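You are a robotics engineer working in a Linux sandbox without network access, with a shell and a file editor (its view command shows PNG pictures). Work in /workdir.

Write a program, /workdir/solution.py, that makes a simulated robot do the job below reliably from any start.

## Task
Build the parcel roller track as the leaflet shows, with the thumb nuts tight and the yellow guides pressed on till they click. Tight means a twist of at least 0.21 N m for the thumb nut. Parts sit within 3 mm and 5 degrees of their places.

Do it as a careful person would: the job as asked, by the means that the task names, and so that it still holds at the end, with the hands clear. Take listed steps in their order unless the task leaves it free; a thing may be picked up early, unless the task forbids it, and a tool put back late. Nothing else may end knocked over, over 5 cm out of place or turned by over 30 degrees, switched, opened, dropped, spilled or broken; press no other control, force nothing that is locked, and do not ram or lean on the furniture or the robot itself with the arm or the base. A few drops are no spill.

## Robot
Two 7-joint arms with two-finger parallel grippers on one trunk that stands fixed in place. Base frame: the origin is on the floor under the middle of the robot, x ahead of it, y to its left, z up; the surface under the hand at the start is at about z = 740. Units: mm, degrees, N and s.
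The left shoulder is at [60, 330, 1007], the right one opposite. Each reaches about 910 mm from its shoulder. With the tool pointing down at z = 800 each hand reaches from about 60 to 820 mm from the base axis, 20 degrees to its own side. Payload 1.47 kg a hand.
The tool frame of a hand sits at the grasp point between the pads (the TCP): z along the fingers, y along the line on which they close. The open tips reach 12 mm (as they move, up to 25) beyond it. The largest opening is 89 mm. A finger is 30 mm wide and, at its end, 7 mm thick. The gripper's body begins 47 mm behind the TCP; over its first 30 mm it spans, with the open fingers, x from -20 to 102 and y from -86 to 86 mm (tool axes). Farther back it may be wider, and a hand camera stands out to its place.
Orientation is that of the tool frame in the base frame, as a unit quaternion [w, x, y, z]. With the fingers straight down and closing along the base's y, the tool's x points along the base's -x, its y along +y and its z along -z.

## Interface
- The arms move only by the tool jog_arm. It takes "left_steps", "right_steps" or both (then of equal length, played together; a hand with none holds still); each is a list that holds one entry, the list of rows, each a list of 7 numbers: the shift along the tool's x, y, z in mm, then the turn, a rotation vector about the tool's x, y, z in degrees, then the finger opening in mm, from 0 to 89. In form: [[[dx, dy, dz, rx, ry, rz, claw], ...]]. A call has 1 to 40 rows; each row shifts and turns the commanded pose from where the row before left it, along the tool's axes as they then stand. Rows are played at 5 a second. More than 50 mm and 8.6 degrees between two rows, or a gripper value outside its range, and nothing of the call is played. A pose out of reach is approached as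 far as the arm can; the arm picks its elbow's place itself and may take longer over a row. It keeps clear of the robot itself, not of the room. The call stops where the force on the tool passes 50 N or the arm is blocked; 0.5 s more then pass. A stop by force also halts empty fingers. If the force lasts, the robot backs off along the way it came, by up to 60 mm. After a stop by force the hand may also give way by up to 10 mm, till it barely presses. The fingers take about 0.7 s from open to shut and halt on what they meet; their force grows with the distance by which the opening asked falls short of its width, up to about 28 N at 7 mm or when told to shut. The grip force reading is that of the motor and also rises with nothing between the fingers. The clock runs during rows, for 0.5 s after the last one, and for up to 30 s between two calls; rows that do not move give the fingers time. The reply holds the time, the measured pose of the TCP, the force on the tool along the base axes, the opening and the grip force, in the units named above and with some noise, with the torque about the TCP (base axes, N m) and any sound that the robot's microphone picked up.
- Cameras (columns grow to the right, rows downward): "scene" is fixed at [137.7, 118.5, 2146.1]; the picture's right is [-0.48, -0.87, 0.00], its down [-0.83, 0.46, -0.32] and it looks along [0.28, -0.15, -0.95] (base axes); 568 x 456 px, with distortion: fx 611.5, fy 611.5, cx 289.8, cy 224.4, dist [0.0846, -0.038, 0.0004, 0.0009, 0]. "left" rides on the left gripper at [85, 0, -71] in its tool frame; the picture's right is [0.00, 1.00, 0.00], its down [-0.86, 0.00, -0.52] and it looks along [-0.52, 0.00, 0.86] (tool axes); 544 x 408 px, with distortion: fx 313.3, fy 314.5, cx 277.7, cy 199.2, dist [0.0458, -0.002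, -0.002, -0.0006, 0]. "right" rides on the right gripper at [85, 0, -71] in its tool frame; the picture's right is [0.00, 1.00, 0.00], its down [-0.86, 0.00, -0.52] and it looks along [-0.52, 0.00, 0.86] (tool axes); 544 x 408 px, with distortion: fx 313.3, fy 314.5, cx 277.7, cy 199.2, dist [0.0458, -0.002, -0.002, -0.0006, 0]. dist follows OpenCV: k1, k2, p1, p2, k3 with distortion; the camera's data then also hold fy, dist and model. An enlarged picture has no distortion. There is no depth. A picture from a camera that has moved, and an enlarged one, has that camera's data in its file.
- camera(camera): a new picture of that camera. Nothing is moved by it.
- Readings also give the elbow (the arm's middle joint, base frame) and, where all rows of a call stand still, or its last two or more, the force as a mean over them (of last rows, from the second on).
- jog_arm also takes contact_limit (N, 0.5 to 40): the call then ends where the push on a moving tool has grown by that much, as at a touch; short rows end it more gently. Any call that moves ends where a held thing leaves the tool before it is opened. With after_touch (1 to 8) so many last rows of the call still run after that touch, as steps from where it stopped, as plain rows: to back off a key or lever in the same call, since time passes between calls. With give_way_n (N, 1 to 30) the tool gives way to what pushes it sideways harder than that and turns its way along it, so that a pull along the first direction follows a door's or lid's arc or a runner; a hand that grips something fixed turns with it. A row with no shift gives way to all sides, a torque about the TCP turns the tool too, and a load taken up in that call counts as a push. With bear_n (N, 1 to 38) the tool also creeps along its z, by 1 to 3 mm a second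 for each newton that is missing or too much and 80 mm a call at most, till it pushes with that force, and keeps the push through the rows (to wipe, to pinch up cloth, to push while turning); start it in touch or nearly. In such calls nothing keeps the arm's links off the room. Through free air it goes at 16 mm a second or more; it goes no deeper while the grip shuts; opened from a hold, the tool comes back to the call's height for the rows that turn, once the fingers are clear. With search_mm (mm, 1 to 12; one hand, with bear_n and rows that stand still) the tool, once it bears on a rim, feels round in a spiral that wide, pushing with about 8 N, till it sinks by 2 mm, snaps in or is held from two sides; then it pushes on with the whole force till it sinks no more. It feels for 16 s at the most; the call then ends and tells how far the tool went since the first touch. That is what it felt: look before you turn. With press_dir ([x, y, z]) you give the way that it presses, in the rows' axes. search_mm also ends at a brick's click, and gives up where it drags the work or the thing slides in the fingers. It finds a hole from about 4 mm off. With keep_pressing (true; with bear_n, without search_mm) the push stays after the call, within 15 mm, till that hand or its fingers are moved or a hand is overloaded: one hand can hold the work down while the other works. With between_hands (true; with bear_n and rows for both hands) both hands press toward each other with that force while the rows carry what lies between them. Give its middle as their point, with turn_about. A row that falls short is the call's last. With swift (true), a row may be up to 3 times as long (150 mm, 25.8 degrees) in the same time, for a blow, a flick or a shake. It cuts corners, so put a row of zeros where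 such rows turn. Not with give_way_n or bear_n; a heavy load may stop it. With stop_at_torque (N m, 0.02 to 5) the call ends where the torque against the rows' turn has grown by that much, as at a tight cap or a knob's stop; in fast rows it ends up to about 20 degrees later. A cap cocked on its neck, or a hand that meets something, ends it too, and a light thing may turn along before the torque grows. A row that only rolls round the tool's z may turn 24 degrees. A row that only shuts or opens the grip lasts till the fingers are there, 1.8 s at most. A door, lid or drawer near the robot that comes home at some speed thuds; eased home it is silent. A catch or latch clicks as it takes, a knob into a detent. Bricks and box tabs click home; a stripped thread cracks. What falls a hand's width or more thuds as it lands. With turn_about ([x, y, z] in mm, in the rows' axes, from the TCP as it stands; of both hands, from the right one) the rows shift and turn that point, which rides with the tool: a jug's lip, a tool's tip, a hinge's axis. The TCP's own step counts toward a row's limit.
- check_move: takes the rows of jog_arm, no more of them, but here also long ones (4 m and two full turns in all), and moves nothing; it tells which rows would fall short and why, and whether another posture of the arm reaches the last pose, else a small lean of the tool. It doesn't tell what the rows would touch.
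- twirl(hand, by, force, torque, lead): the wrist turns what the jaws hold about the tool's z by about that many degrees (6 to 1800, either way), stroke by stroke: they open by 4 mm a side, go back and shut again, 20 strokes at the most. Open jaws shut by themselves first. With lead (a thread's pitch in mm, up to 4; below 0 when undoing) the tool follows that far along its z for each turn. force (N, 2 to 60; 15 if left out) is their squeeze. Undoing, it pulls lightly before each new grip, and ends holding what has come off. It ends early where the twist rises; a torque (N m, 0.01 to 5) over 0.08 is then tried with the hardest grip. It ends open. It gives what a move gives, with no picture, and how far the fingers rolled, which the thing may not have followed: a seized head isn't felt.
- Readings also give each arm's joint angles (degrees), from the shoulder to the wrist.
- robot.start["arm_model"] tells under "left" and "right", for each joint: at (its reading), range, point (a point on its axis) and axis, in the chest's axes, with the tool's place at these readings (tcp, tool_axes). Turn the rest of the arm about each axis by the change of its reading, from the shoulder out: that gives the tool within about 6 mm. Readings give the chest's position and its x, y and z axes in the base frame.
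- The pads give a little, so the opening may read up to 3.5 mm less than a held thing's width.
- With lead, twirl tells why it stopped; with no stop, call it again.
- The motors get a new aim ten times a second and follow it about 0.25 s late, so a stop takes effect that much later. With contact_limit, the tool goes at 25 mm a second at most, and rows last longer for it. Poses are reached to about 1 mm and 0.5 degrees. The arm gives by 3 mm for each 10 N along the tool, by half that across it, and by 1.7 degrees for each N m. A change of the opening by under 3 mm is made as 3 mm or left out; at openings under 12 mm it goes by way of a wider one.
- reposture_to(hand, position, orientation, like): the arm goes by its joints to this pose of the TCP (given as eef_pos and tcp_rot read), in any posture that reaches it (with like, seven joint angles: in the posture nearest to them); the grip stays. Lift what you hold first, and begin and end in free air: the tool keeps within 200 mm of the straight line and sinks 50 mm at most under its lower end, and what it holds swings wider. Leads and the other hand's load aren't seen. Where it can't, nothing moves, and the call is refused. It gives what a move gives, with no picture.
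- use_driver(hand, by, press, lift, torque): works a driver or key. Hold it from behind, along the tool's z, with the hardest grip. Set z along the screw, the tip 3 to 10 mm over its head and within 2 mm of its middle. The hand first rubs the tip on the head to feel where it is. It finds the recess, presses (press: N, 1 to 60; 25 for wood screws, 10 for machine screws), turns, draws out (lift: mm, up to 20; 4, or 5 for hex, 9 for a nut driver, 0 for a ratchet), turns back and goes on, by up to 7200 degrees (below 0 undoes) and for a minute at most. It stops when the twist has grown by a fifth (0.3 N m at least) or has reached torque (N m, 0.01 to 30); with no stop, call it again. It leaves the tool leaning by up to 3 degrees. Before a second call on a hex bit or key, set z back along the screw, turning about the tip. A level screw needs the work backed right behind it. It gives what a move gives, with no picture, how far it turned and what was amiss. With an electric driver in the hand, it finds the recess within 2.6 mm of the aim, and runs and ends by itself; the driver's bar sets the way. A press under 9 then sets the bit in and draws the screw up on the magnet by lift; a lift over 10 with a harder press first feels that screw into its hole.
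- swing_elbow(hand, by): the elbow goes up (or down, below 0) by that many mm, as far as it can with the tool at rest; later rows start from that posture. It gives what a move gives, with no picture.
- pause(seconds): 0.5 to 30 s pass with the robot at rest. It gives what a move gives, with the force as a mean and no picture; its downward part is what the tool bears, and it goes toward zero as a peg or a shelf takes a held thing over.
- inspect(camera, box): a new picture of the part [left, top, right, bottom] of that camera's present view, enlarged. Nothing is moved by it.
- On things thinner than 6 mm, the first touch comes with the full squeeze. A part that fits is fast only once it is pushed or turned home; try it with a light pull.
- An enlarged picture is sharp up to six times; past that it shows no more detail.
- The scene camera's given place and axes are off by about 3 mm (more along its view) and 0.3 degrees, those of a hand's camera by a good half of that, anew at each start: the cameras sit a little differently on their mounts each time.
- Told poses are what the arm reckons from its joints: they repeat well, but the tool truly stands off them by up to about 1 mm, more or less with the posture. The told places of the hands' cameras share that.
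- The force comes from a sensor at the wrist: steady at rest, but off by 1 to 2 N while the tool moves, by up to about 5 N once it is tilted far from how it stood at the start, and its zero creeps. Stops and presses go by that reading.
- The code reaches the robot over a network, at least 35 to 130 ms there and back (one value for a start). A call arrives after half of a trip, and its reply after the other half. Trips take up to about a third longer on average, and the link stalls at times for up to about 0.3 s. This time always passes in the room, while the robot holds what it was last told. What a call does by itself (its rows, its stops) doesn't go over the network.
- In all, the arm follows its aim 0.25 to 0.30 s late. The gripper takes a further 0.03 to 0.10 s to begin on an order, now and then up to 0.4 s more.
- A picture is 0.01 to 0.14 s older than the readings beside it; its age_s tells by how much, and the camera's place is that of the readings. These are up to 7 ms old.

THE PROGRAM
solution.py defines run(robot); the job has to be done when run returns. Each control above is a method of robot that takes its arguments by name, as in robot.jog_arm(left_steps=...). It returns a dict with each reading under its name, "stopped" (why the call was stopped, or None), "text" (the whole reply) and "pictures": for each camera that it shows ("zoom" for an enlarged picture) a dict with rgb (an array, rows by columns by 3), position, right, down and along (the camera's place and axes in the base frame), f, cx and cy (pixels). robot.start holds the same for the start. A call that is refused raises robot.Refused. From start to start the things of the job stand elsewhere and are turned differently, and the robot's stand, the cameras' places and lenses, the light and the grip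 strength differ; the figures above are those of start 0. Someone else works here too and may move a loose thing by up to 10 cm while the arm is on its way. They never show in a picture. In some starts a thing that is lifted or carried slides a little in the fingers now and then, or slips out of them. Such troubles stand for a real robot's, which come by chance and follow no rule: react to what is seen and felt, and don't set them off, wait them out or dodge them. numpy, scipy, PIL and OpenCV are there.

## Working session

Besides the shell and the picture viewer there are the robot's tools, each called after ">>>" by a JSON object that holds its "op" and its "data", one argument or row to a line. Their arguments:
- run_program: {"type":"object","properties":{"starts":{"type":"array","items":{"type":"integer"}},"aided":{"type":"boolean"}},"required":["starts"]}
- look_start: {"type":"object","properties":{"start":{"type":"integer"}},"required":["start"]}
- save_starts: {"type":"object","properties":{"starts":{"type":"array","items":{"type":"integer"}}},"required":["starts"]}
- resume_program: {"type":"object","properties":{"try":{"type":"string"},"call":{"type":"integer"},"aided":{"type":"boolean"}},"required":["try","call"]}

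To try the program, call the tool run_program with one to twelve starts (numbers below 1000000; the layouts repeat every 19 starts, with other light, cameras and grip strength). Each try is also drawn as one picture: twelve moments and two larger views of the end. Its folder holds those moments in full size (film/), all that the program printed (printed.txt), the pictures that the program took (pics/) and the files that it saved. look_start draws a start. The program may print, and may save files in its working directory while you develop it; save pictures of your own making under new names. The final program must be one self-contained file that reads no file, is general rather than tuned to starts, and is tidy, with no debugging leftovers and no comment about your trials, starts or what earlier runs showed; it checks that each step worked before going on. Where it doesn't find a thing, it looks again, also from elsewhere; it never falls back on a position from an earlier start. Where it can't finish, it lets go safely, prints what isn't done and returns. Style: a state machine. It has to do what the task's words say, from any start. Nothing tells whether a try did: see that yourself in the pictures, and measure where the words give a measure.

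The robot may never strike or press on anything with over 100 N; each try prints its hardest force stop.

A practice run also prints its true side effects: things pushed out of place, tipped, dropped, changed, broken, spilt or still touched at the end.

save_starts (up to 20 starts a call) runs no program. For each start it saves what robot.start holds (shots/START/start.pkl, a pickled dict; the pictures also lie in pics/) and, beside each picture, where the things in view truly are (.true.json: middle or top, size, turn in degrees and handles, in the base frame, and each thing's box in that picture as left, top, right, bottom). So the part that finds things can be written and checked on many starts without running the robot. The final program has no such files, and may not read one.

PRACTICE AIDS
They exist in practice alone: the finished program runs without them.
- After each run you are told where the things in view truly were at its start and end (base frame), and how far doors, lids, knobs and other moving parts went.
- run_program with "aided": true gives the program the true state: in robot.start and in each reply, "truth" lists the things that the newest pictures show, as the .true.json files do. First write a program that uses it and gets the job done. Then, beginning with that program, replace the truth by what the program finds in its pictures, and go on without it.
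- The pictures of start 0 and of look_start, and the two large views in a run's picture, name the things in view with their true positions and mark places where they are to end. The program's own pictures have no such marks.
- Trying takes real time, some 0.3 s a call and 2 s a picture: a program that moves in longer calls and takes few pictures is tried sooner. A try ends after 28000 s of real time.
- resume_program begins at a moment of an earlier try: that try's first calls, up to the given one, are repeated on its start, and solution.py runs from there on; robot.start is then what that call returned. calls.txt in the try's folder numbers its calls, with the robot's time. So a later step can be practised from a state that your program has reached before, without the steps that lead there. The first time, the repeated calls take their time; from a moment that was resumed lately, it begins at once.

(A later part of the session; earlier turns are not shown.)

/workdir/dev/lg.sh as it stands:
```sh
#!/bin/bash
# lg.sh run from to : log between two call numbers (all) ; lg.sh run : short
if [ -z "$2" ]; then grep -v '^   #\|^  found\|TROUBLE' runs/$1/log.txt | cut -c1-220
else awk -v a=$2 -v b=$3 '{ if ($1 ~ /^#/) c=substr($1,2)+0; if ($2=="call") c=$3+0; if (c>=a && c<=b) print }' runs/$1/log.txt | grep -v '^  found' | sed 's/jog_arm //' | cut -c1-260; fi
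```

```bash
cd /workdir; dev/lg.sh 040_start210 | head -120
```

```text
CALIBRATE call 0 t=0 cpu=0 slot 0 
  tips 3 0.76 [0.28, 0.17, 0.72, 0.74, 0.76, 0.76, 0.73, 0.76, 0.35] singly [0.68, 0.88, 0.73]
  calibrate left [-0.25, -2.83, -1.82, 0.0, 0.0, 0.08]
  tips 3 0.82 [0.16, 0.17, 0.22, 0.82, 0.82, 0.82, 0.82, 0.82, 0.82] singly [0.89, 0.83, 0.75]
  calibrate right [-1.55, 0.1, -4.79, 0.0, 0.0, 0.13]
FIND_BED call 20 t=36 cpu=2 slot 0 
CHECK_BED call 32 t=42 cpu=3 slot 0 
  track match 0.72/235 change [0.57, 0.48, 0.39, 0.0, -0.0, -0.02] bed [735.3, 29.6, 756.4, 0.0, -0.0, -90.1]
SURVEY call 35 t=49 cpu=3 slot 0 
CHOOSE call 61 t=65 cpu=17 slot 0 
LOOK call 61 t=65 cpu=17 slot 1 rail
  plan PLACE left cost 18.1 open 28 tool-in-part [-104.6, 0.0, 18.3, 180.0, -30.0, 0.0] grip [581.8, -204.9, 784.3, 180.0, -30.0, -0.1] goal [798.9, 29.5, 773.2, 9.0, -0.0, -90.1] slack 45,8
  closely rail lie 0 match 0.56/207 [685.7, -206.0, 766.0, 0.0, -0.0, -0.0] from [685.7, -206.0, 766.0, 0.0, -0.0, -0.0]
APPROACH call 64 t=85 cpu=21 slot 1 rail
  plan PLACE left cost 17.6 open 28 tool-in-part [-104.6, -0.0, 18.3, 180.0, -30.0, 0.0] grip [581.0, -206.0, 784.3, -180.0, -30.0, -0.0] goal [798.9, 29.5, 773.2, 9.0, -0.0, -90.1] slack 44,8
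  closely rail lie 0 match 0.57/386 [685.1, -205.6, 766.0, -0.0, -0.0, -0.1] from [685.0, -205.4, 766.0, -0.0, -0.0, -0.0]
GRIP call 66 t=91 cpu=22 slot 1 rail
PLACE call 70 t=98 cpu=22 slot 1 rail
  held [0.33, 0.37] change [0.0, 0.0, 0.0, 0.0, 0.0, 0.0] pose [798.8, 30.3, 810.4, 9.1, 0.1, -90.2]
PRINT Trouble in PLACE: the rail is not in the fingers as it was
SET_DOWN call 72 t=104 cpu=23 slot 1 rail
PRINT Trouble in SET_DOWN: the left arm stopped: stopped in row 14 (left hand): the held thing left the tool; the commanded pose is now the measured one
RECOVER call 74 t=112 cpu=25 slot 1 rail
CHECK_BED call 77 t=118 cpu=25 slot 1 rail
  track match 0.60/225 change [0.19, 0.39, 0.6, 0.0, -0.0, 0.09] bed [735.6, 29.4, 756.6, 0.0, -0.0, -90.0]
SURVEY call 80 t=124 cpu=25 slot 1 rail
CHOOSE call 164 t=219 cpu=164 slot 1 rail
LOOK call 164 t=219 cpu=164 slot 1 rail
  plan PLACE left cost 23.1 open 28 tool-in-part [9.4, 0.0, 18.3, 180.0, -30.0, 0.0] grip [683.8, 276.0, 784.3, 180.0, -30.0, 0.2] goal [797.8, 29.4, 773.1, 15.0, -0.0, -90.0] slack 200,7
PRINT Trouble in LOOK: the rail is not where it seemed to be
RECOVER call 167 t=273 cpu=174 slot 1 rail
CHECK_BED call 170 t=288 cpu=174 slot 1 rail
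  track match 0.62/225 change [0.08, -0.02, 0.52, 0.0, -0.0, -0.0] bed [735.6, 29.3, 756.5, 0.0, -0.0, -90.0]
SURVEY call 173 t=292 cpu=174 slot 1 rail
CHOOSE call 257 t=387 cpu=325 slot 1 rail
LOOK call 257 t=387 cpu=325 slot 1 rail
  plan TURN_OVER right cost 2.2 open 54 tool-in-part [-19.0, -0.0, 23.2, 180.0, 0.0, 180.0] grip [728.7, -58.0, 788.5, 163.3, -0.1, 122.2] goal [600.0, 0.0, 950.0, -45.0, 0.0, 180.0] slack 61,125
PRINT Trouble in LOOK: the rail is not where it seemed to be
RECOVER call 260 t=443 cpu=336 slot 1 rail
CHECK_BED call 263 t=459 cpu=336 slot 1 rail
  track match 0.64/236 change [-0.49, -0.38, 0.72, 0.0, -0.0, -0.07] bed [735.3, 29.8, 756.7, 0.0, -0.0, -90.1]
SURVEY call 266 t=463 cpu=337 slot 1 rail
CHOOSE call 350 t=559 cpu=484 slot 1 rail
LOOK call 350 t=559 cpu=484 slot 1 rail
  plan PLACE right cost 21.5 open 28 tool-in-part [-104.6, 0.0, 18.3, 180.0, -30.0, 0.0] grip [580.5, -264.5, 784.3, -180.0, -30.0, -0.2] goal [798.1, 29.7, 773.4, -12.0, 0.0, 89.9] slack 300,10
  closely rail lie 0 match 0.60/250 [684.9, -265.8, 766.0, -0.0, -0.0, -0.1] from [684.9, -265.8, 766.0, -0.0, -0.0, -0.1]
APPROACH call 353 t=616 cpu=490 slot 1 rail
  plan PLACE right cost 21.0 open 28 tool-in-part [-104.6, 0.0, 18.3, 180.0, -30.0, 0.0] grip [580.3, -265.7, 784.3, 180.0, -30.0, -0.1] goal [798.1, 29.7, 773.4, -12.0, 0.0, 89.9] slack 301,10
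  closely rail lie 0 match 0.62/422 [684.9, -265.7, 766.0, -0.0, -0.0, -0.1] from [684.9, -265.7, 766.0, -0.0, -0.0, -0.2]
GRIP call 355 t=626 cpu=491 slot 1 rail
PLACE call 359 t=633 cpu=491 slot 1 rail
  held [0.65, 0.68] change [-0.4, 0.3, -1.2, -0.0, 0.8, -0.1] pose [797.8, 29.1, 810.4, -12.1, 0.8, 89.5]
  track match 0.63/54 change [-0.38, -0.98, -0.15, -0.0, -0.0, 0.1] bed [734.3, 30.2, 756.6, 0.0, -0.0, -90.0]
  held [0.57, 0.72] change [-0.0, 0.4, -4.3, 0.0, 2.9, 0.2] pose [797.4, 30.9, 796.0, -12.2, 3.2, 89.9]
  track match 0.55/50 change [-0.05, -0.37, -0.26, 0.0, 0.0, 0.05] bed [733.9, 30.2, 756.3, 0.0, -0.0, -89.9]
  held [0.69, 0.72] change [-0.4, -0.1, -1.0, -0.0, 0.8, 0.0] pose [798.3, 29.0, 799.2, -11.8, 0.7, 89.8]
  track match 0.54/51 change [0.21, -0.02, 0.08, 0.0, -0.0, -0.01] bed [733.9, 30.0, 756.4, 0.0, -0.0, -89.9]
  held [0.7, 0.7] change [0.0, -0.1, -0.4, 0.0, 0.2, 0.1] pose [797.4, 30.7, 799.5, -11.9, 0.3, 90.0]
  track match 0.55/51 change [-0.19, 0.21, -0.1, -0.0, 0.0, 0.0] bed [734.1, 30.2, 756.3, 0.0, -0.0, -89.9]
  held [0.65, 0.69] change [0.0, 0.1, -1.0, -0.0, 0.8, 0.0] pose [799.4, 30.6, 799.7, -11.8, 0.9, 89.9]
  track match 0.54/51 change [0.05, 0.13, 0.07, 0.0, -0.0, -0.04] bed [734.2, 30.2, 756.4, 0.0, -0.0, -90.0]
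  held [0.54, 0.69] change [0.1, 0.1, -3.4, 0.0, 2.1, 0.1] pose [798.2, 31.4, 796.8, -11.9, 2.1, 90.3]
  track match 0.45/50 change [0.16, -0.48, -0.2, -0.0, 0.0, 0.02] bed [733.8, 30.0, 756.2, 0.0, -0.0, -89.9]
  held [0.71, 0.71] change [-0.5, -0.1, -0.4, -0.0, 0.3, -0.1] pose [798.2, 30.1, 800.3, -11.9, -0.0, 89.5]
  track match 0.37/51 change [0.31, -0.23, 0.0, -0.0, 0.0, 0.03] bed [733.5, 29.7, 756.2, 0.0, -0.0, -89.9]
  held [0.7, 0.7] change [0.5, 0.1, -0.1, -0.0, -0.1, -0.0] pose [796.4, 30.8, 799.8, -11.7, -0.3, 90.2]
  track match 0.41/52 change [-0.57, 0.13, 0.32, -0.0, -0.0, 0.05] bed [733.7, 30.3, 756.5, -0.0, -0.0, -89.9]
  held [0.71, 0.71] change [-0.1, -0.2, -0.4, 0.0, 0.3, -0.1] pose [797.0, 29.9, 800.7, -11.7, -0.1, 90.1]
  track match 0.40/52 change [-0.11, 0.1, 0.13, -0.0, -0.0, -0.04] bed [733.8, 30.4, 756.6, -0.0, -0.0, -89.9]
  held [0.72, 0.73] change [-0.3, 0.1, -0.3, -0.0, 0.1, 0.0] pose [794.8, 30.2, 800.4, -11.8, -0.2, 90.1]
  track match 0.40/52 change [0.33, -0.01, -0.3, 0.0, 0.0, -0.1] bed [733.7, 30.0, 756.3, -0.0, -0.0, -90.0]
  held [0.7, 0.7] change [0.1, -0.0, -0.1, -0.0, 0.0, -0.0] pose [796.5, 30.7, 800.4, -11.8, -0.1, 90.0]
  track match 0.39/52 change [-0.03, 0.06, -0.06, -0.0, 0.0, -0.01] bed [733.8, 30.1, 756.3, -0.0, -0.0, -90.0]
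  held [0.51, 0.71] change [0.0, 0.4, -4.5, 0.0, 2.5, 0.1] pose [796.6, 30.3, 796.5, -11.8, 2.4, 89.6]
  track match 0.40/52 change [0.16, 0.06, -0.03, 0.0, -0.0, -0.03] bed [733.9, 29.9, 756.2, -0.0, -0.0, -90.0]
  held [0.72, 0.73] change [-0.4, -0.5, -0.1, 0.0, -0.0, -0.0] pose [798.8, 28.3, 801.4, -12.1, -0.2, 89.5]
  track match 0.44/54 change [0.14, 0.03, -0.01, -0.0, 0.0, -0.04] bed [733.9, 29.8, 756.2, -0.0, -0.0, -90.1]
PRINT Trouble in PLACE: the rail does not go into its place
SET_DOWN call 453 t=743 cpu=493 slot 1 rail
  held [0.64, 0.66] change [0.6, -0.5, 0.3, 0.0, -0.5, -0.0] pose [643.8, -199.9, 790.6, 0.2, -0.4, -0.4]
CHOOSE call 462 t=764 cpu=495 slot 1 rail
LOOK call 462 t=764 cpu=495 slot 1 rail
  plan PLACE left cost 22.9 open 28 tool-in-part [9.4, -0.0, 18.3, 180.0, -30.0, 0.0] grip [683.5, 333.4, 784.3, -180.0, -30.0, 0.2] goal [796.0, 29.7, 772.7, 15.0, -0.0, -90.1] slack 203,9
PRINT Trouble in LOOK: the rail is not where it seemed to be
RECOVER call 465 t=771 cpu=506 slot 1 rail
CHECK_BED call 468 t=788 cpu=506 slot 1 rail
  track match 0.57/226 change [-0.93, -0.12, 0.61, 0.0, -0.0, 0.04] bed [735.6, 28.8, 756.6, 0.0, -0.0, -90.1]
SURVEY call 471 t=794 cpu=507 slot 1 rail
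CHOOSE call 497 t=810 cpu=523 slot 1 rail
LOOK call 497 t=810 cpu=523 slot 1 rail
  plan PLACE left cost 17.8 open 28 tool-in-part [-104.6, -0.0, 18.3, 180.0, -30.0, 0.0] grip [744.9, 42.6, 791.2, -180.0, -30.0, -77.9] goal [799.3, 28.8, 773.4, 9.0, -0.0, -90.1] slack 34,7
  closely rail lie 0 match 0.61/238 [764.9, -58.8, 773.0, -0.0, -0.0, -78.0] from [764.9, -58.8, 773.0, -0.0, -0.0, -78.0]
APPROACH call 500 t=832 cpu=532 slot 1 rail
  plan PLACE left cost 17.3 open 28 tool-in-part [-104.6, 0.0, 18.3, 180.0, -30.0, 0.0] grip [743.1, 43.5, 791.3, 180.0, -30.0, -78.0] goal [799.3, 28.8, 773.4, 9.0, -0.0, -90.1] slack 36,7
  closely rail lie 0 match 0.51/415 [765.1, -58.3, 773.0, 0.0, -0.0, -78.2] from [765.8, -58.0, 773.0, 0.0, -0.0, -77.9]
GRIP call 502 t=846 cpu=533 slot 1 rail
PLACE call 506 t=853 cpu=533 slot 1 rail
  held [0.18, 0.16] change [0.0, 0.0, 0.0, 0.0, 0.0, 0.0] pose [791.8, 29.1, 815.0, 8.6, -1.5, -92.3]
PRINT Trouble in PLACE: the rail is not in the fingers as it was
SET_DOWN call 508 t=857 cpu=533 slot 1 rail
PRINT Trouble in SET_DOWN: the left arm fell short
RECOVER call 510 t=866 cpu=535 slot 1 rail
CHECK_BED call 514 t=877 cpu=535 slot 1 rail
  track match 0.72/225 change [-0.61, -0.05, 0.54, 0.0, -0.0, 0.04] bed [735.6, 29.5, 756.5, 0.0, -0.0, -90.0]
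SURVEY call 517 t=883 cpu=536 slot 1 rail
CHOOSE call 567 t=922 cpu=554 slot 1 rail
LOOK call 567 t=922 cpu=554 slot 1 rail
  plan PLACE left cost 18.1 open 28 tool-in-part [-66.6, -0.0, 18.3, 180.0, -30.0, 0.0] grip [582.3, -203.5, 784.3, -180.0, -30.0, -3.8] goal [798.8, 29.4, 773.3, 10.5, -0.0, -90.0] slack 51,8
  closely rail lie 0 match 0.60/206 [647.7, -209.1, 766.0, 0.0, -0.0, -3.7] from [647.7, -209.1, 766.0, 0.0, -0.0, -3.7]
APPROACH call 570 t=931 cpu=558 slot 1 rail
  plan PLACE left cost 17.6 open 28 tool-in-part [-66.6, 0.0, 18.3, 180.0, -30.0, 0.0] grip [581.3, -204.8, 784.3, -180.0, -30.0, -3.7] goal [798.8, 29.4, 773.3, 10.5, -0.0, -90.0] slack 51,8
  closely rail lie 0 match 0.58/408 [647.4, -208.4, 766.0, -0.0, -0.0, -3.7] from [647.3, -208.3, 766.0, 0.0, -0.0, -3.7]
GRIP call 572 t=937 cpu=559 slot 1 rail
PLACE call 576 t=944 cpu=559 slot 1 rail
  held [0.62, 0.63] change [-0.1, 0.9, 0.2, -0.0, 0.4, 0.1] pose [800.3, 29.9, 807.2, 10.6, 0.4, -89.8]
  track match 0.81/53 change [-0.51, 0.12, 0.13, -0.0, 0.0, -0.04] bed [735.7, 30.0, 756.7, -0.0, -0.0, -90.1]
  held [0.48, 0.55] change [0.1, 0.3, -0.7, -0.0, 0.4, -0.0] pose [799.7, 29.6, 799.5, 10.5, 0.6, -90.3]
  track match 0.79/53 change [-0.13, 0.18, 0.11, 0.0, -0.0, -0.03] bed [735.9, 30.1, 756.8, 0.0, -0.0, -90.1]
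  held [0.56, 0.59] change [-0.0, -0.3, -1.0, -0.0, 0.7, -0.1] pose [799.4, 30.2, 799.6, 10.4, 0.8, -90.1]
  track match 0.78/53 change [0.05, -0.16, 0.02, -0.0, 0.0, -0.01] bed [735.7, 30.0, 756.8, -0.0, -0.0, -90.1]
```

View /workdir/runs/040_start210/film.png

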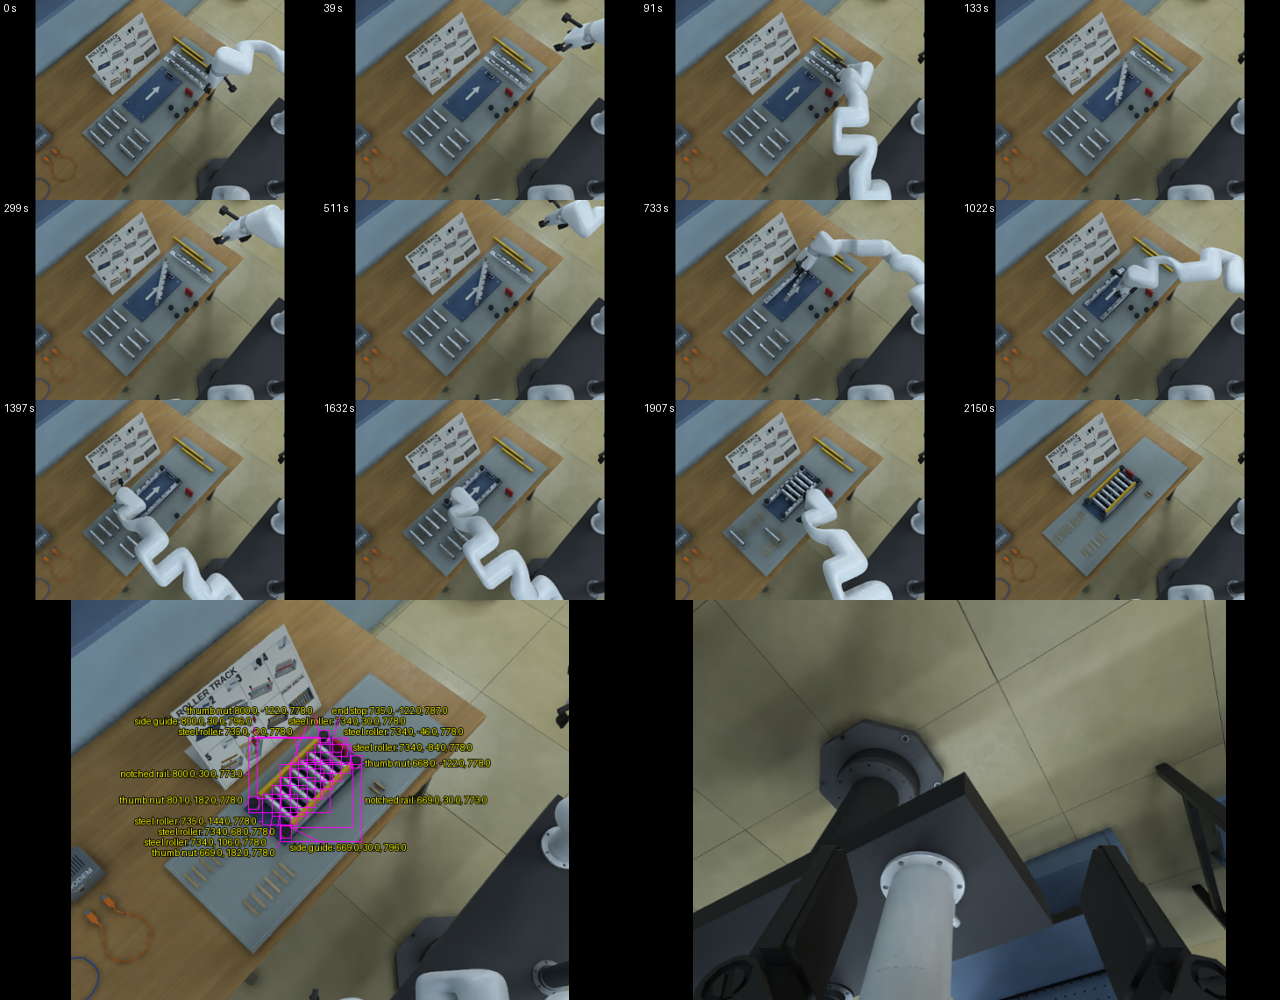

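```bash
cd /workdir; cat dev/src/25_table.py dev/src/30_survey.py
```

```text
# --------------------------------------------------------------------------------------------
# What is known of the table
# --------------------------------------------------------------------------------------------

@dataclass(eq=False)
class Part:
    """A loose part. pose is that of its lie's shape."""
    kind: Kind
    lie: Lie
    pose: np.ndarray


@dataclass(eq=False)
class Slot:
    """A place on the bed. Its poses are in the bed's frame."""
    kind: Kind
    home: np.ndarray
    found: np.ndarray = None    # where its part was last seen; None while it is empty
    engaged: bool = False       # whether making it fast has begun
    done: bool = False
    tries: int = 0
    doubt: str = ""             # what may be wrong with it


def make_slots():
    """All places in the leaflet's order; within a step the far side and the arrow's head first."""
    sides, across = (STUD_Y, -STUD_Y), turn(z=90)
    return [*(Slot(RAIL, shift(0, y, 17)) for y in sides),
            *(Slot(NUT, shift(x, y, 22.5)) for x in (STUD_X, -STUD_X) for y in sides),
            *(Slot(ROLLER, shift(x, 0, 22) @ across) for x in NOTCH_XS[::-1]),
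            *(Slot(GUIDE, shift(0, y, 39.5)) for y in sides),
            Slot(STOP, shift(SOCKET_X, 0, 31) @ across)]


def on_mat(bed):
    """The bed's pose, set level and at the height that it has on the mat."""
    return raised(levelled(bed), BED_Z - bed[2, 3])


def within(ranges, points):
    return np.all([(low <= points[..., axis]) & (points[..., axis] <= high)
                   for axis, (low, high) in enumerate(ranges)], axis=0)


def overlap(things, points, margin, way=(0, 0, 1)):
    """How far the points have to go along way to clear the (shape, pose) pairs; below 0 they do."""
    most = -np.inf
    for shape, pose in things:
        local, up = place(invert(pose), points), way @ pose[:3, :3]
        reach = margin + 1 + 60 * math.hypot(*up[:2])
        near = local[np.all((local > shape.low - (reach, reach, np.inf))
                            & (local < shape.high + (reach, reach, 200)), axis=1)]
        if len(near):
            most = max(most, *(solid.cover(near, up, margin) for solid in shape.solids))
    return most


class Table:
    """The poses of the room, the bed, the parts laid on it and the loose parts."""

    def __init__(self, bed):
        self.room = self.bed = on_mat(bed)
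        self.slots, self.loose, self.chocks = make_slots(), [], []
        self.failed_grips = []  # poses of the tool
        self.awkward = []       # poses of parts that gave trouble
        self.track = BED        # the bed with the rails and rollers that lie on it

    def slots_of(self, kind):
        return [slot for slot in self.slots if slot.kind is kind]

    def empty_slots(self, kind):
        return [slot for slot in self.slots_of(kind) if slot.found is None]

    def laid(self, *kinds, but=None):
        return [(slot.kind.upright.shape, self.bed @ slot.found) for slot in self.slots
                if slot.found is not None and slot is not but and (slot.kind in kinds or not kinds)]

    def assembly(self, but=None):
        return [(BED, self.bed), *self.laid(but=but)]

    def built(self, *kinds):
        """The bed with what is laid on it, as one shape."""
        parts = [shape.moved(invert(self.bed) @ pose) for shape, pose in self.laid(*kinds)]
        return Shape([solid for shape in (BED, *parts) for solid in shape.solids])

    def things(self, but=None):
        """All that a hand has to stay clear of, but for one slot's or one loose part."""
        rollers = [levelled(part.pose) for part in self.loose if part.kind is ROLLER]
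        return [(ROOM, self.room), *self.assembly(but),
                *((CHOCKS, pose) for pose in self.chocks + rollers),
                *((part.lie.shape, part.pose) for part in self.loose if part is not but)]

    def part_for(self, slot):
        """The loose part to take next.

        Parts that gave trouble come last and those on the bed first; else all trips are kept short.
        """
        ranks = {part: (sum(apart(part.pose, pose) < 15 for pose in self.awkward),
                        not self.over_bed(part.pose[:3, 3]))
                 for part in self.loose if part.kind is slot.kind}
        parts = [part for part, rank in ranks.items() if rank == min(ranks.values())]
        slots = self.empty_slots(slot.kind)[:len(parts)]
        trips = [[apart(part.pose, self.bed @ other.home) ** 2 * (1.2 if other is slot else 1)
                  for part in parts] for other in slots]
        return parts[linear_sum_assignment(trips)[1][0]] if parts else None

    def record(self, slot, found):
        slot.found = found
        if slot.kind is RAIL and found is not None:
            slot.found = shift(*found[:2, 3], slot.home[2, 3]) @ turn(z=heading_of(found[:3, 0]))
        if slot.kind in (RAIL, ROLLER):
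            self.track = self.built(RAIL, ROLLER)

    def seat(self, slot):
        """Where the slot's part belongs in the bed's frame, given how its rails truly lie."""
        rails = [rail for rail in self.slots_of(RAIL) if slot.kind is ROLLER
                 or (slot.kind is GUIDE and rail.home[1, 3] == slot.home[1, 3])]
        offsets = [untwist(rail.found @ invert(rail.home)) for rail in rails]
        return twist(np.mean(offsets, axis=0)) @ slot.home if rails else slot.home

    def misfit(self, slot, found):
        """By how much a part is off its seat: sideways, in height and in angle."""
        if found is None:
            return math.inf, math.inf, math.inf
        off, axis = invert(self.seat(slot)) @ found, 2 if slot.kind is NUT else 0
        return math.hypot(*off[:2, 3]), off[2, 3], angle_between(off[:3, axis], np.eye(3)[axis])

    def bears(self, part):
        """Whether the part is in an empty place, or both its halves rest on something."""
        if any(apart(part.pose, seat) < 4 + part.kind.entry / 2 for seat in self.open_seats(part)):
            return True
        firm, skin = [(ROOM, self.room), *self.assembly()], part.lie.shape.skin
        props = firm + [(CHOCKS, pose) for pose in self.chocks]
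        return all(overlap(firm, half, 0.0) < 5.5 and overlap(props, half, 0.0) > -4
                   for side in (-1, 1) for half in [place(part.pose, skin[side * skin[:, 0] > 0])])

    def open_seats(self, part):
        """The poses that an upright part would have in the empty places for it."""
        return [raised(self.bed @ slot.home, part.kind.proud)
                for slot in self.empty_slots(part.kind) if part.lie is part.kind.upright]

    def spans(self, part):
        """Whether the part is over the table."""
        return within(TABLE_RANGES, place(invert(self.room), part.pose[:3, 3]))

    def over_mat(self, points):
        return within(MAT_RANGES, place(invert(self.room), points))

    def over_bed(self, points):
        return within(zip(BED.low[:2], BED.high[:2]), place(invert(self.bed), points))

    def grounded(self, lie, pose):
        """The lie at the pose's place and heading, on table, mat or bed; over a step it slopes."""
        pose = levelled(pose)
        xs = np.linspace(-1, 1, 60) * lie.shape.high[0]
        line = place(pose, np.outer(xs, (1, 0, 0)))
        ground = np.select([self.over_bed(line), self.over_mat(line)], [BED_Z, MAT_Z], TABLE_Z)
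        slopes = (ground[30:] - ground[:30, None]) / (xs[30:] - xs[:30, None])
        middles = ground[:30, None] - slopes * xs[:30, None]
        pitch = np.clip(math.degrees(math.atan(slopes.flat[middles.argmax()])), -8, 8)
        leaning = turn(*lie.leaning)
        pose[2, 3] = middles.max() - place(leaning, lie.shape.corners)[:, 2].min()
        return pose @ turn(y=-pitch) @ leaning

    def rests(self, part, eye):
        """The part, where the eye sees it: on the ground, on what is built, or in an empty place.

        There a rail or a roller may have gone down at one end only.
        """
        seen, shape = part.pose[:3, 3], part.lie.shape
        sight = (eye - seen) / (eye[2] - seen[2])
        rest = part.pose
        for _ in range(3):
            rest = self.grounded(part.lie, rest)
            rest[:3, 3] = seen + (rest[2, 3] - seen[2]) * sight
        found = [rest]
        keel = np.outer(np.linspace(-0.8, 0.8, 41), (shape.high[0], 0, 0)) + (0, 0, shape.low[2])
        rise = overlap(self.assembly(), place(levelled(rest), keel), 0.0, sight)
        if rise > 5:
            found.append(shift(*rise * sight) @ levelled(rest) @ turn(*part.lie.leaning))
        ends_up = (0, -1, 1) if part.kind in (RAIL, ROLLER) else (0,)
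        for seat, end_up in itertools.product(self.open_seats(part), ends_up):
            rise = end_up * part.kind.entry
            there = seen + (seat[2, 3] + abs(rise) / 2 - seen[2]) * sight
            if math.dist(there[:2], seat[:2, 3]) < 20:
                found.append(shift(*there) @ turn(z=heading_of(part.pose[:3, 0]))
                             @ turn(y=math.degrees(rise / (0.92 * shape.size[0]))))
        return [replace(part, pose=pose) for pose in found]
# --------------------------------------------------------------------------------------------
# Vision: finding things anywhere on the table
# --------------------------------------------------------------------------------------------

def stitch(whole, tiles, zoom=2.6):
    """One large view without distortion, from enlarged parts of the picture whole."""
    height, width = (round(zoom * size) for size in whole["rgb"].shape[:2])
    f, cx, cy = zoom * whole["f"], zoom * whole["cx"], zoom * whole["cy"]
    total, weight = np.zeros((height, width, 3), np.float32), np.zeros((height, width), np.float32)
    for tile in tiles:
        scale = f / tile["f"]
        warp = np.array([[scale, 0, cx - 0.5 - scale * (tile["cx"] - 0.5)],
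                         [0, scale, cy - 0.5 - scale * (tile["cy"] - 0.5)]])
        inside = np.pad(np.ones(np.subtract(tile["rgb"].shape[:2], 20), np.uint8), 10)
        fade = cv2.warpAffine(cv2.distanceTransform(inside, cv2.DIST_L1, 3), warp, (width, height))
        total += cv2.warpAffine(tile["rgb"], warp, (width, height)) * fade[..., None]
        weight += fade
    view = View({**tiles[0], "rgb": total / weight.clip(min=1e-3)[..., None],
                 "f": f, "fy": f, "cx": cx, "cy": cy})
    view.blind[weight < 1] = 1
    return view


def bar_candidates(view, paint, bar, centre, ranges, count):
    """The best (likeness, pose) pairs where the view, from above, shows a bar of this paint."""
    length, width, height = bar
    cell = 2.0 if width < 100 else 5.0
    xs, ys = (np.arange(low, high, cell) for low, high in ranges)
    corner = shift(*centre[:2, 3], height) @ turn(z=heading_of(centre[:3, 0])) @ shift(xs[0], ys[0])
    uv = view.pixel(place(corner, np.dstack([*np.meshgrid(xs - xs[0], ys - ys[0]),
                                             np.zeros((len(ys), len(xs)))])))
    seen = view.shows(uv)
    layers = sample(np.ascontiguousarray(view.paints[..., paint]), uv) * seen
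    if paint == METAL:
        layers = np.dstack([layers, edge_field(sample(view.rgb, uv)) * seen[..., None]])
    long, wide = round(length / cell), round(width / cell)
    side = math.ceil(math.hypot(len(xs), len(ys)))
    best, best_angle = np.zeros(seen.shape, np.float32), np.zeros(seen.shape)
    for angle in np.arange(0, 180, 180 / round(long * 0.7) if length > width else 180):
        warp = cv2.getRotationMatrix2D((len(xs) / 2, len(ys) / 2), angle, 1.0)
        warp[:, 2] += (side - len(xs)) / 2, (side - len(ys)) / 2
        turned = cv2.warpAffine(layers, warp, (side, side))
        if paint == METAL:
            double = math.radians(2 * angle)
            across = turned[..., 1] * math.cos(double) + turned[..., 2] * math.sin(double)
            sides = cv2.dilate(cv2.blur(-across, (long, 1)), np.ones((3, 1)))
            ends = cv2.dilate(cv2.blur(across, (1, wide)), np.ones((1, 3)))
            score = cv2.blur(turned[..., 0], (long, wide)) * sum(
                np.roll(edge, way * (size // 2), axis).clip(min=0) / 4
                for edge, size, axis in ((sides, wide, 0), (ends, long, 1)) for way in (-1, 1))
        else:
            inner = cv2.boxFilter(turned, -1, (long, wide), normalize=False)
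            outer = cv2.boxFilter(turned, -1, (long + 12, wide + 12), normalize=False)
            score = inner / (long * wide) - 0.5 * (outer - inner) / (12 * (long + wide + 12))
        score = cv2.warpAffine(score, warp, seen.shape[::-1], flags=cv2.WARP_INVERSE_MAP)
        best_angle[score > best] = angle
        best = np.maximum(best, score)
    found = []
    while len(found) < count and best.max() > 0.2:
        row, column = np.unravel_index(best.argmax(), best.shape)
        angle = best_angle[row, column]
        found.append((best.max(), corner @ shift(column * cell, row * cell) @ turn(z=angle)))
        spot = ((float(column), float(row)), (max(long / 2, 12), max(wide, 10)), angle)
        cv2.fillConvexPoly(best, cv2.boxPoints(spot).round().astype(np.int32), 0.0)
    return found


def find_track(view, track):
    """The pose of the track, which is the bed with what is on it, in a wide view; or None."""
    fits = []
    for _, pose in bar_candidates(view, BLUE, (*BED.size[:2], BED_Z), np.eye(4),
                                  ((300, 1050), (-600, 600)), 2):
        for way in (0, 180):
            rough = search([view], track, pose @ turn(z=way), (15, 15, 0, 0, 0, 4))
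            fits.append(refine([view], track, rough, (10, 10, 5, 0.05, 0.05, 3)))
    best = max(fits, key=lambda fit: fit.match, default=None)
    return best.pose if best and best.match > SEEN else None


LEVEL_SPREAD = (10, 10, 0.05, 0.05, 0.05, 10)
FREE_SPREAD = (10, 10, 4, 0.3, 2, 10)


def best_fit(views, starts, spans, table):
    """The part that fits best within spans (x, y, heading) of one of the starts, and its fit.

    starts holds (part, slant) pairs; one with a slant may leave its rest, and counts for less.
    """
    others, results, (x, y, swing) = table.assembly(), [], spans
    for part, slant in starts:
        shape = part.lie.shape
        rough = search(views, shape, part.pose, (x, y, 1.5 * slant, 0, slant, swing), others)
        fit = refine(views, shape, rough, FREE_SPREAD if slant else LEVEL_SPREAD, others)
        part = replace(part, pose=fit.pose)
        doubt = (0.05 * (part.lie is not part.kind.upright) + 0.08 * bool(slant)
                 + 0.25 * (not table.bears(part)))
        results.append((fit.match - doubt, part, fit))
    return max(results, key=lambda result: result[0])[1:]


def fit_resting(view, kind, guess, table, close_up):
    """The part that rests near the guessed pose in any of its lies, and its fit."""
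    parts = [Part(kind, lie, levelled(guess) @ turn(z=way))
             for lie in kind.lies for way in lie.ways]
    starts = [(rest, slant) for part in parts for rest in table.rests(part, view.pose[:3, 3])
              for slant in ((0, 12) if close_up else (0,))]
    swing = math.degrees(30 / kind.upright.shape.size[0]) if kind.is_long else 16
    return best_fit([view], starts, (18, 14, swing), table)


def fit_best(view, kind, guesses, table, close_up):
    """The best result of fit_resting for the guesses; from afar the first good one will do."""
    best = None
    for guess in guesses:
        part, fit = fit_resting(view, kind, guess, table, close_up)
        if best is None or fit.match > best[1].match:
            best = part, fit
        if fit.match > WELL_SEEN and not close_up:
            break
    return best


def look_alikes(kind, guess):
    """The guess and, for a rail, the poses that its even row of notches can be mistaken for."""
    return [guess @ shift(x) for x in ((0, 38, -38, 76, -76) if kind is RAIL else (0,))]


def fit_closely(views, part, table):
    """A part that is known to a few mm as close views show it. A slight slant is taken for none."""
    spans, box = (5, 5, 2), part.lie.shape.box
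    rests = [(rest, 0) for rest in table.rests(part, views[0].pose[:3, 3])]
    resting, _ = best_fit(views, rests, spans, table)
    best, _ = best_fit(views, [(resting, 0), (part, 5)], spans, table)
    rise = np.abs(place(best.pose, box) - place(resting.pose, box))[:, 2].max()
    return way_up(views, best if rise > 6.5 else resting)


def way_up(views, part):
    """A guide with the lie that its upper face shows: plain, with its channel or with its seam."""
    if part.kind is not GUIDE:
        return part
    upright, on_side, upside_down = GUIDE.lies
    ys = np.arange(-6.5, 6.6, 0.5)
    face = block(np.arange(-110, 111, 5), ys, part.lie.shape.high[2:]).reshape(-1, len(ys), 3)
    lines = [sample(view.rgb, uv)[view.shows(uv).all(axis=1), :, :2].sum(axis=2)
             for view in views for uv in [view.pixel(place(part.pose, face))]]
    lines = np.vstack(lines)
    if not len(lines):
        return part
    profile = np.median(lines / lines.max(axis=1, keepdims=True).clip(min=1.0), axis=0)
    if part.lie is on_side:
        seam_on_left = profile[ys > 3].min() < profile[ys < -3].min()
        return replace(part, pose=part.pose @ turn(z=0 if seam_on_left else 180))
    return replace(part, lie=upside_down if np.ptp(profile[np.abs(ys) <= 4]) > 0.1 else upright)


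def fit_held(view, lie, pose):
    """The pose of a part in the fingers, where it may have slid or swung; None if not seen."""
    spread, fits = (3, 0.3, 1, 0.05, 1, 0.2), []
    for way in lie.ways if lie.is_round else (0,):
        kept = refine([view], lie.shape, pose @ turn(z=way), spread)
        rough = search([view], lie.shape, kept.pose, (12, 1.5, 12, 0, 10, 0))
        slid = refine([view], lie.shape, rough, spread)
        fits += [(fit.match + bonus, fit.pose @ turn(z=-way))
                 for fit, bonus in ((kept, 0.1), (slid, 0.0)) if fit.match > PLAINLY_SEEN]
    return max(fits, key=lambda entry: entry[0])[1] if fits else None


def shows_guide_end(camera, pose):
    """Whether a hand camera has a clear view of an end face of the upright guide at the pose."""
    eye = place(invert(pose), camera[:3, 3])
    corner = GUIDE.upright.shape.high * (np.sign(eye[0]), 0, 1)
    _, y, z = place(invert(camera) @ pose, corner)
    return abs(eye[0]) - abs(corner[0]) > 0.28 * math.dist(eye, corner) and -0.56 * z < y < 0.3 * z


def fit_held_guide(view, lie, pose):
    """Like fit_held for a plain bar, which shows a slide only by where its yellow ends."""
    shape = lie.shape
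    if lie is GUIDE.upright and shows_guide_end(view.pose, pose):
        side, slides = np.sign(place(invert(pose), view.pose[:3, 3])[0]), np.linspace(-14, 14, 141)
        under_bar = block(side * (shape.high[0] + slides), (0,), (shape.low[2] + LIP_HEIGHT,))
        yellow = sample(view.paints[..., YELLOW].copy(), view.pixel(place(pose, under_bar))) > 0.5
        if yellow[-1] or not yellow.any():
            return None
        pose = pose @ shift(side * slides[yellow].max())
    rough = search([view], shape, pose, (0, 1.5, 0, 0, 0, 0.6))
    return refine([view], shape, rough, (0.02, 0.3, 0.02, 0.05, 0.02, 0.2)).pose


def fit_finger_tips(views):
    """The open finger tips as views show them whose poses are given in the tool frame."""
    starts = [search(views, OPEN_FINGER_TIPS, CAMERA_TILT @ shift(z=depth), (6, 6, 0, 0, 0, 0))
              for depth in range(-8, 9, 2)]
    fits = [refine(views, OPEN_FINGER_TIPS, start, (4, 4, 4, 0.05, 0.05, 0.2), prior=CAMERA_TILT)
            for start in starts]
    return max(fits, key=lambda fit: fit.match)


def paint_out_assembly(view, table):
    """Keeps what is laid already from being taken for a loose part."""
    for (shape, pose), paint in itertools.product(table.assembly(), (METAL, BLACK, YELLOW, RED)):
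        bodies = [place(pose, solid.corners) for solid in shape.solids if solid.paint == paint]
        view.paints[view.mask(bodies) > 0, paint] = 0.0


def find_parts(views, table, phantoms, known):
    """The loose parts still to be laid, as (sureness, part) pairs; known holds those seen before.

    What is found is painted out, so that it is not taken for something else. phantoms holds
    parts that a closer look did not bear out.
    """
    found = []
    for view in views:
        paint_out_assembly(view, table)
    for kind in (GUIDE, STOP, RAIL, NUT, ROLLER):
        wanted = len(table.empty_slots(kind))
        rated = [(sureness, part) for sureness, part in known if part.kind is kind]
        guesses = [(likeness, guess, view)
                   for view in views if len(surest(rated, WELL_SEEN)) < wanted
                   for likeness, guess in bar_candidates(view, kind.paint, kind.bar, table.room,
                                                         TABLE_RANGES, wanted + 10)]
        for _, guess, view in sorted(guesses, key=lambda entry: -entry[0])[:2 * wanted + 10]:
            if len(surest(rated, WELL_SEEN)) >= wanted:
                break
            part, fit = fit_best(view, kind, look_alikes(kind, guess), table, False)
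            printed = within(LEAFLET_RANGES, place(invert(table.room), part.pose[:3, 3]))
            doubts = printed + sum(phantom.kind is kind and apart(phantom.pose, part.pose) < 15
                                   for phantom in phantoms)
            if fit.amount > 10 and table.spans(part):
                rated.append((fit.match * 0.5 ** doubts, part))
        found += surest(rated, 0.2)[:wanted]
        for view, (_, part) in itertools.product(views, surest(rated, PLAINLY_SEEN)[:wanted]):
            view.paints[view.mask([place(part.pose, part.lie.shape.corners)]) > 0] = 0.0
    return found


def surest(rated, least):
    """Of (sureness, part) pairs those above least that do not clash, the surest first."""
    chosen = []
    for sureness, part in sorted(rated, key=lambda entry: -entry[0]):
        if sureness > least and not any(clash(part, other) for _, other in chosen):
            chosen.append((sureness, part))
    return chosen


def clash(a, b):
    """Whether two parts would have to be in the same place."""
    offset = place(invert(b.pose), a.pose[:3, 3])
    return bool(np.all(np.abs(offset[:2]) < 0.75 * b.lie.shape.size[:2]))
```

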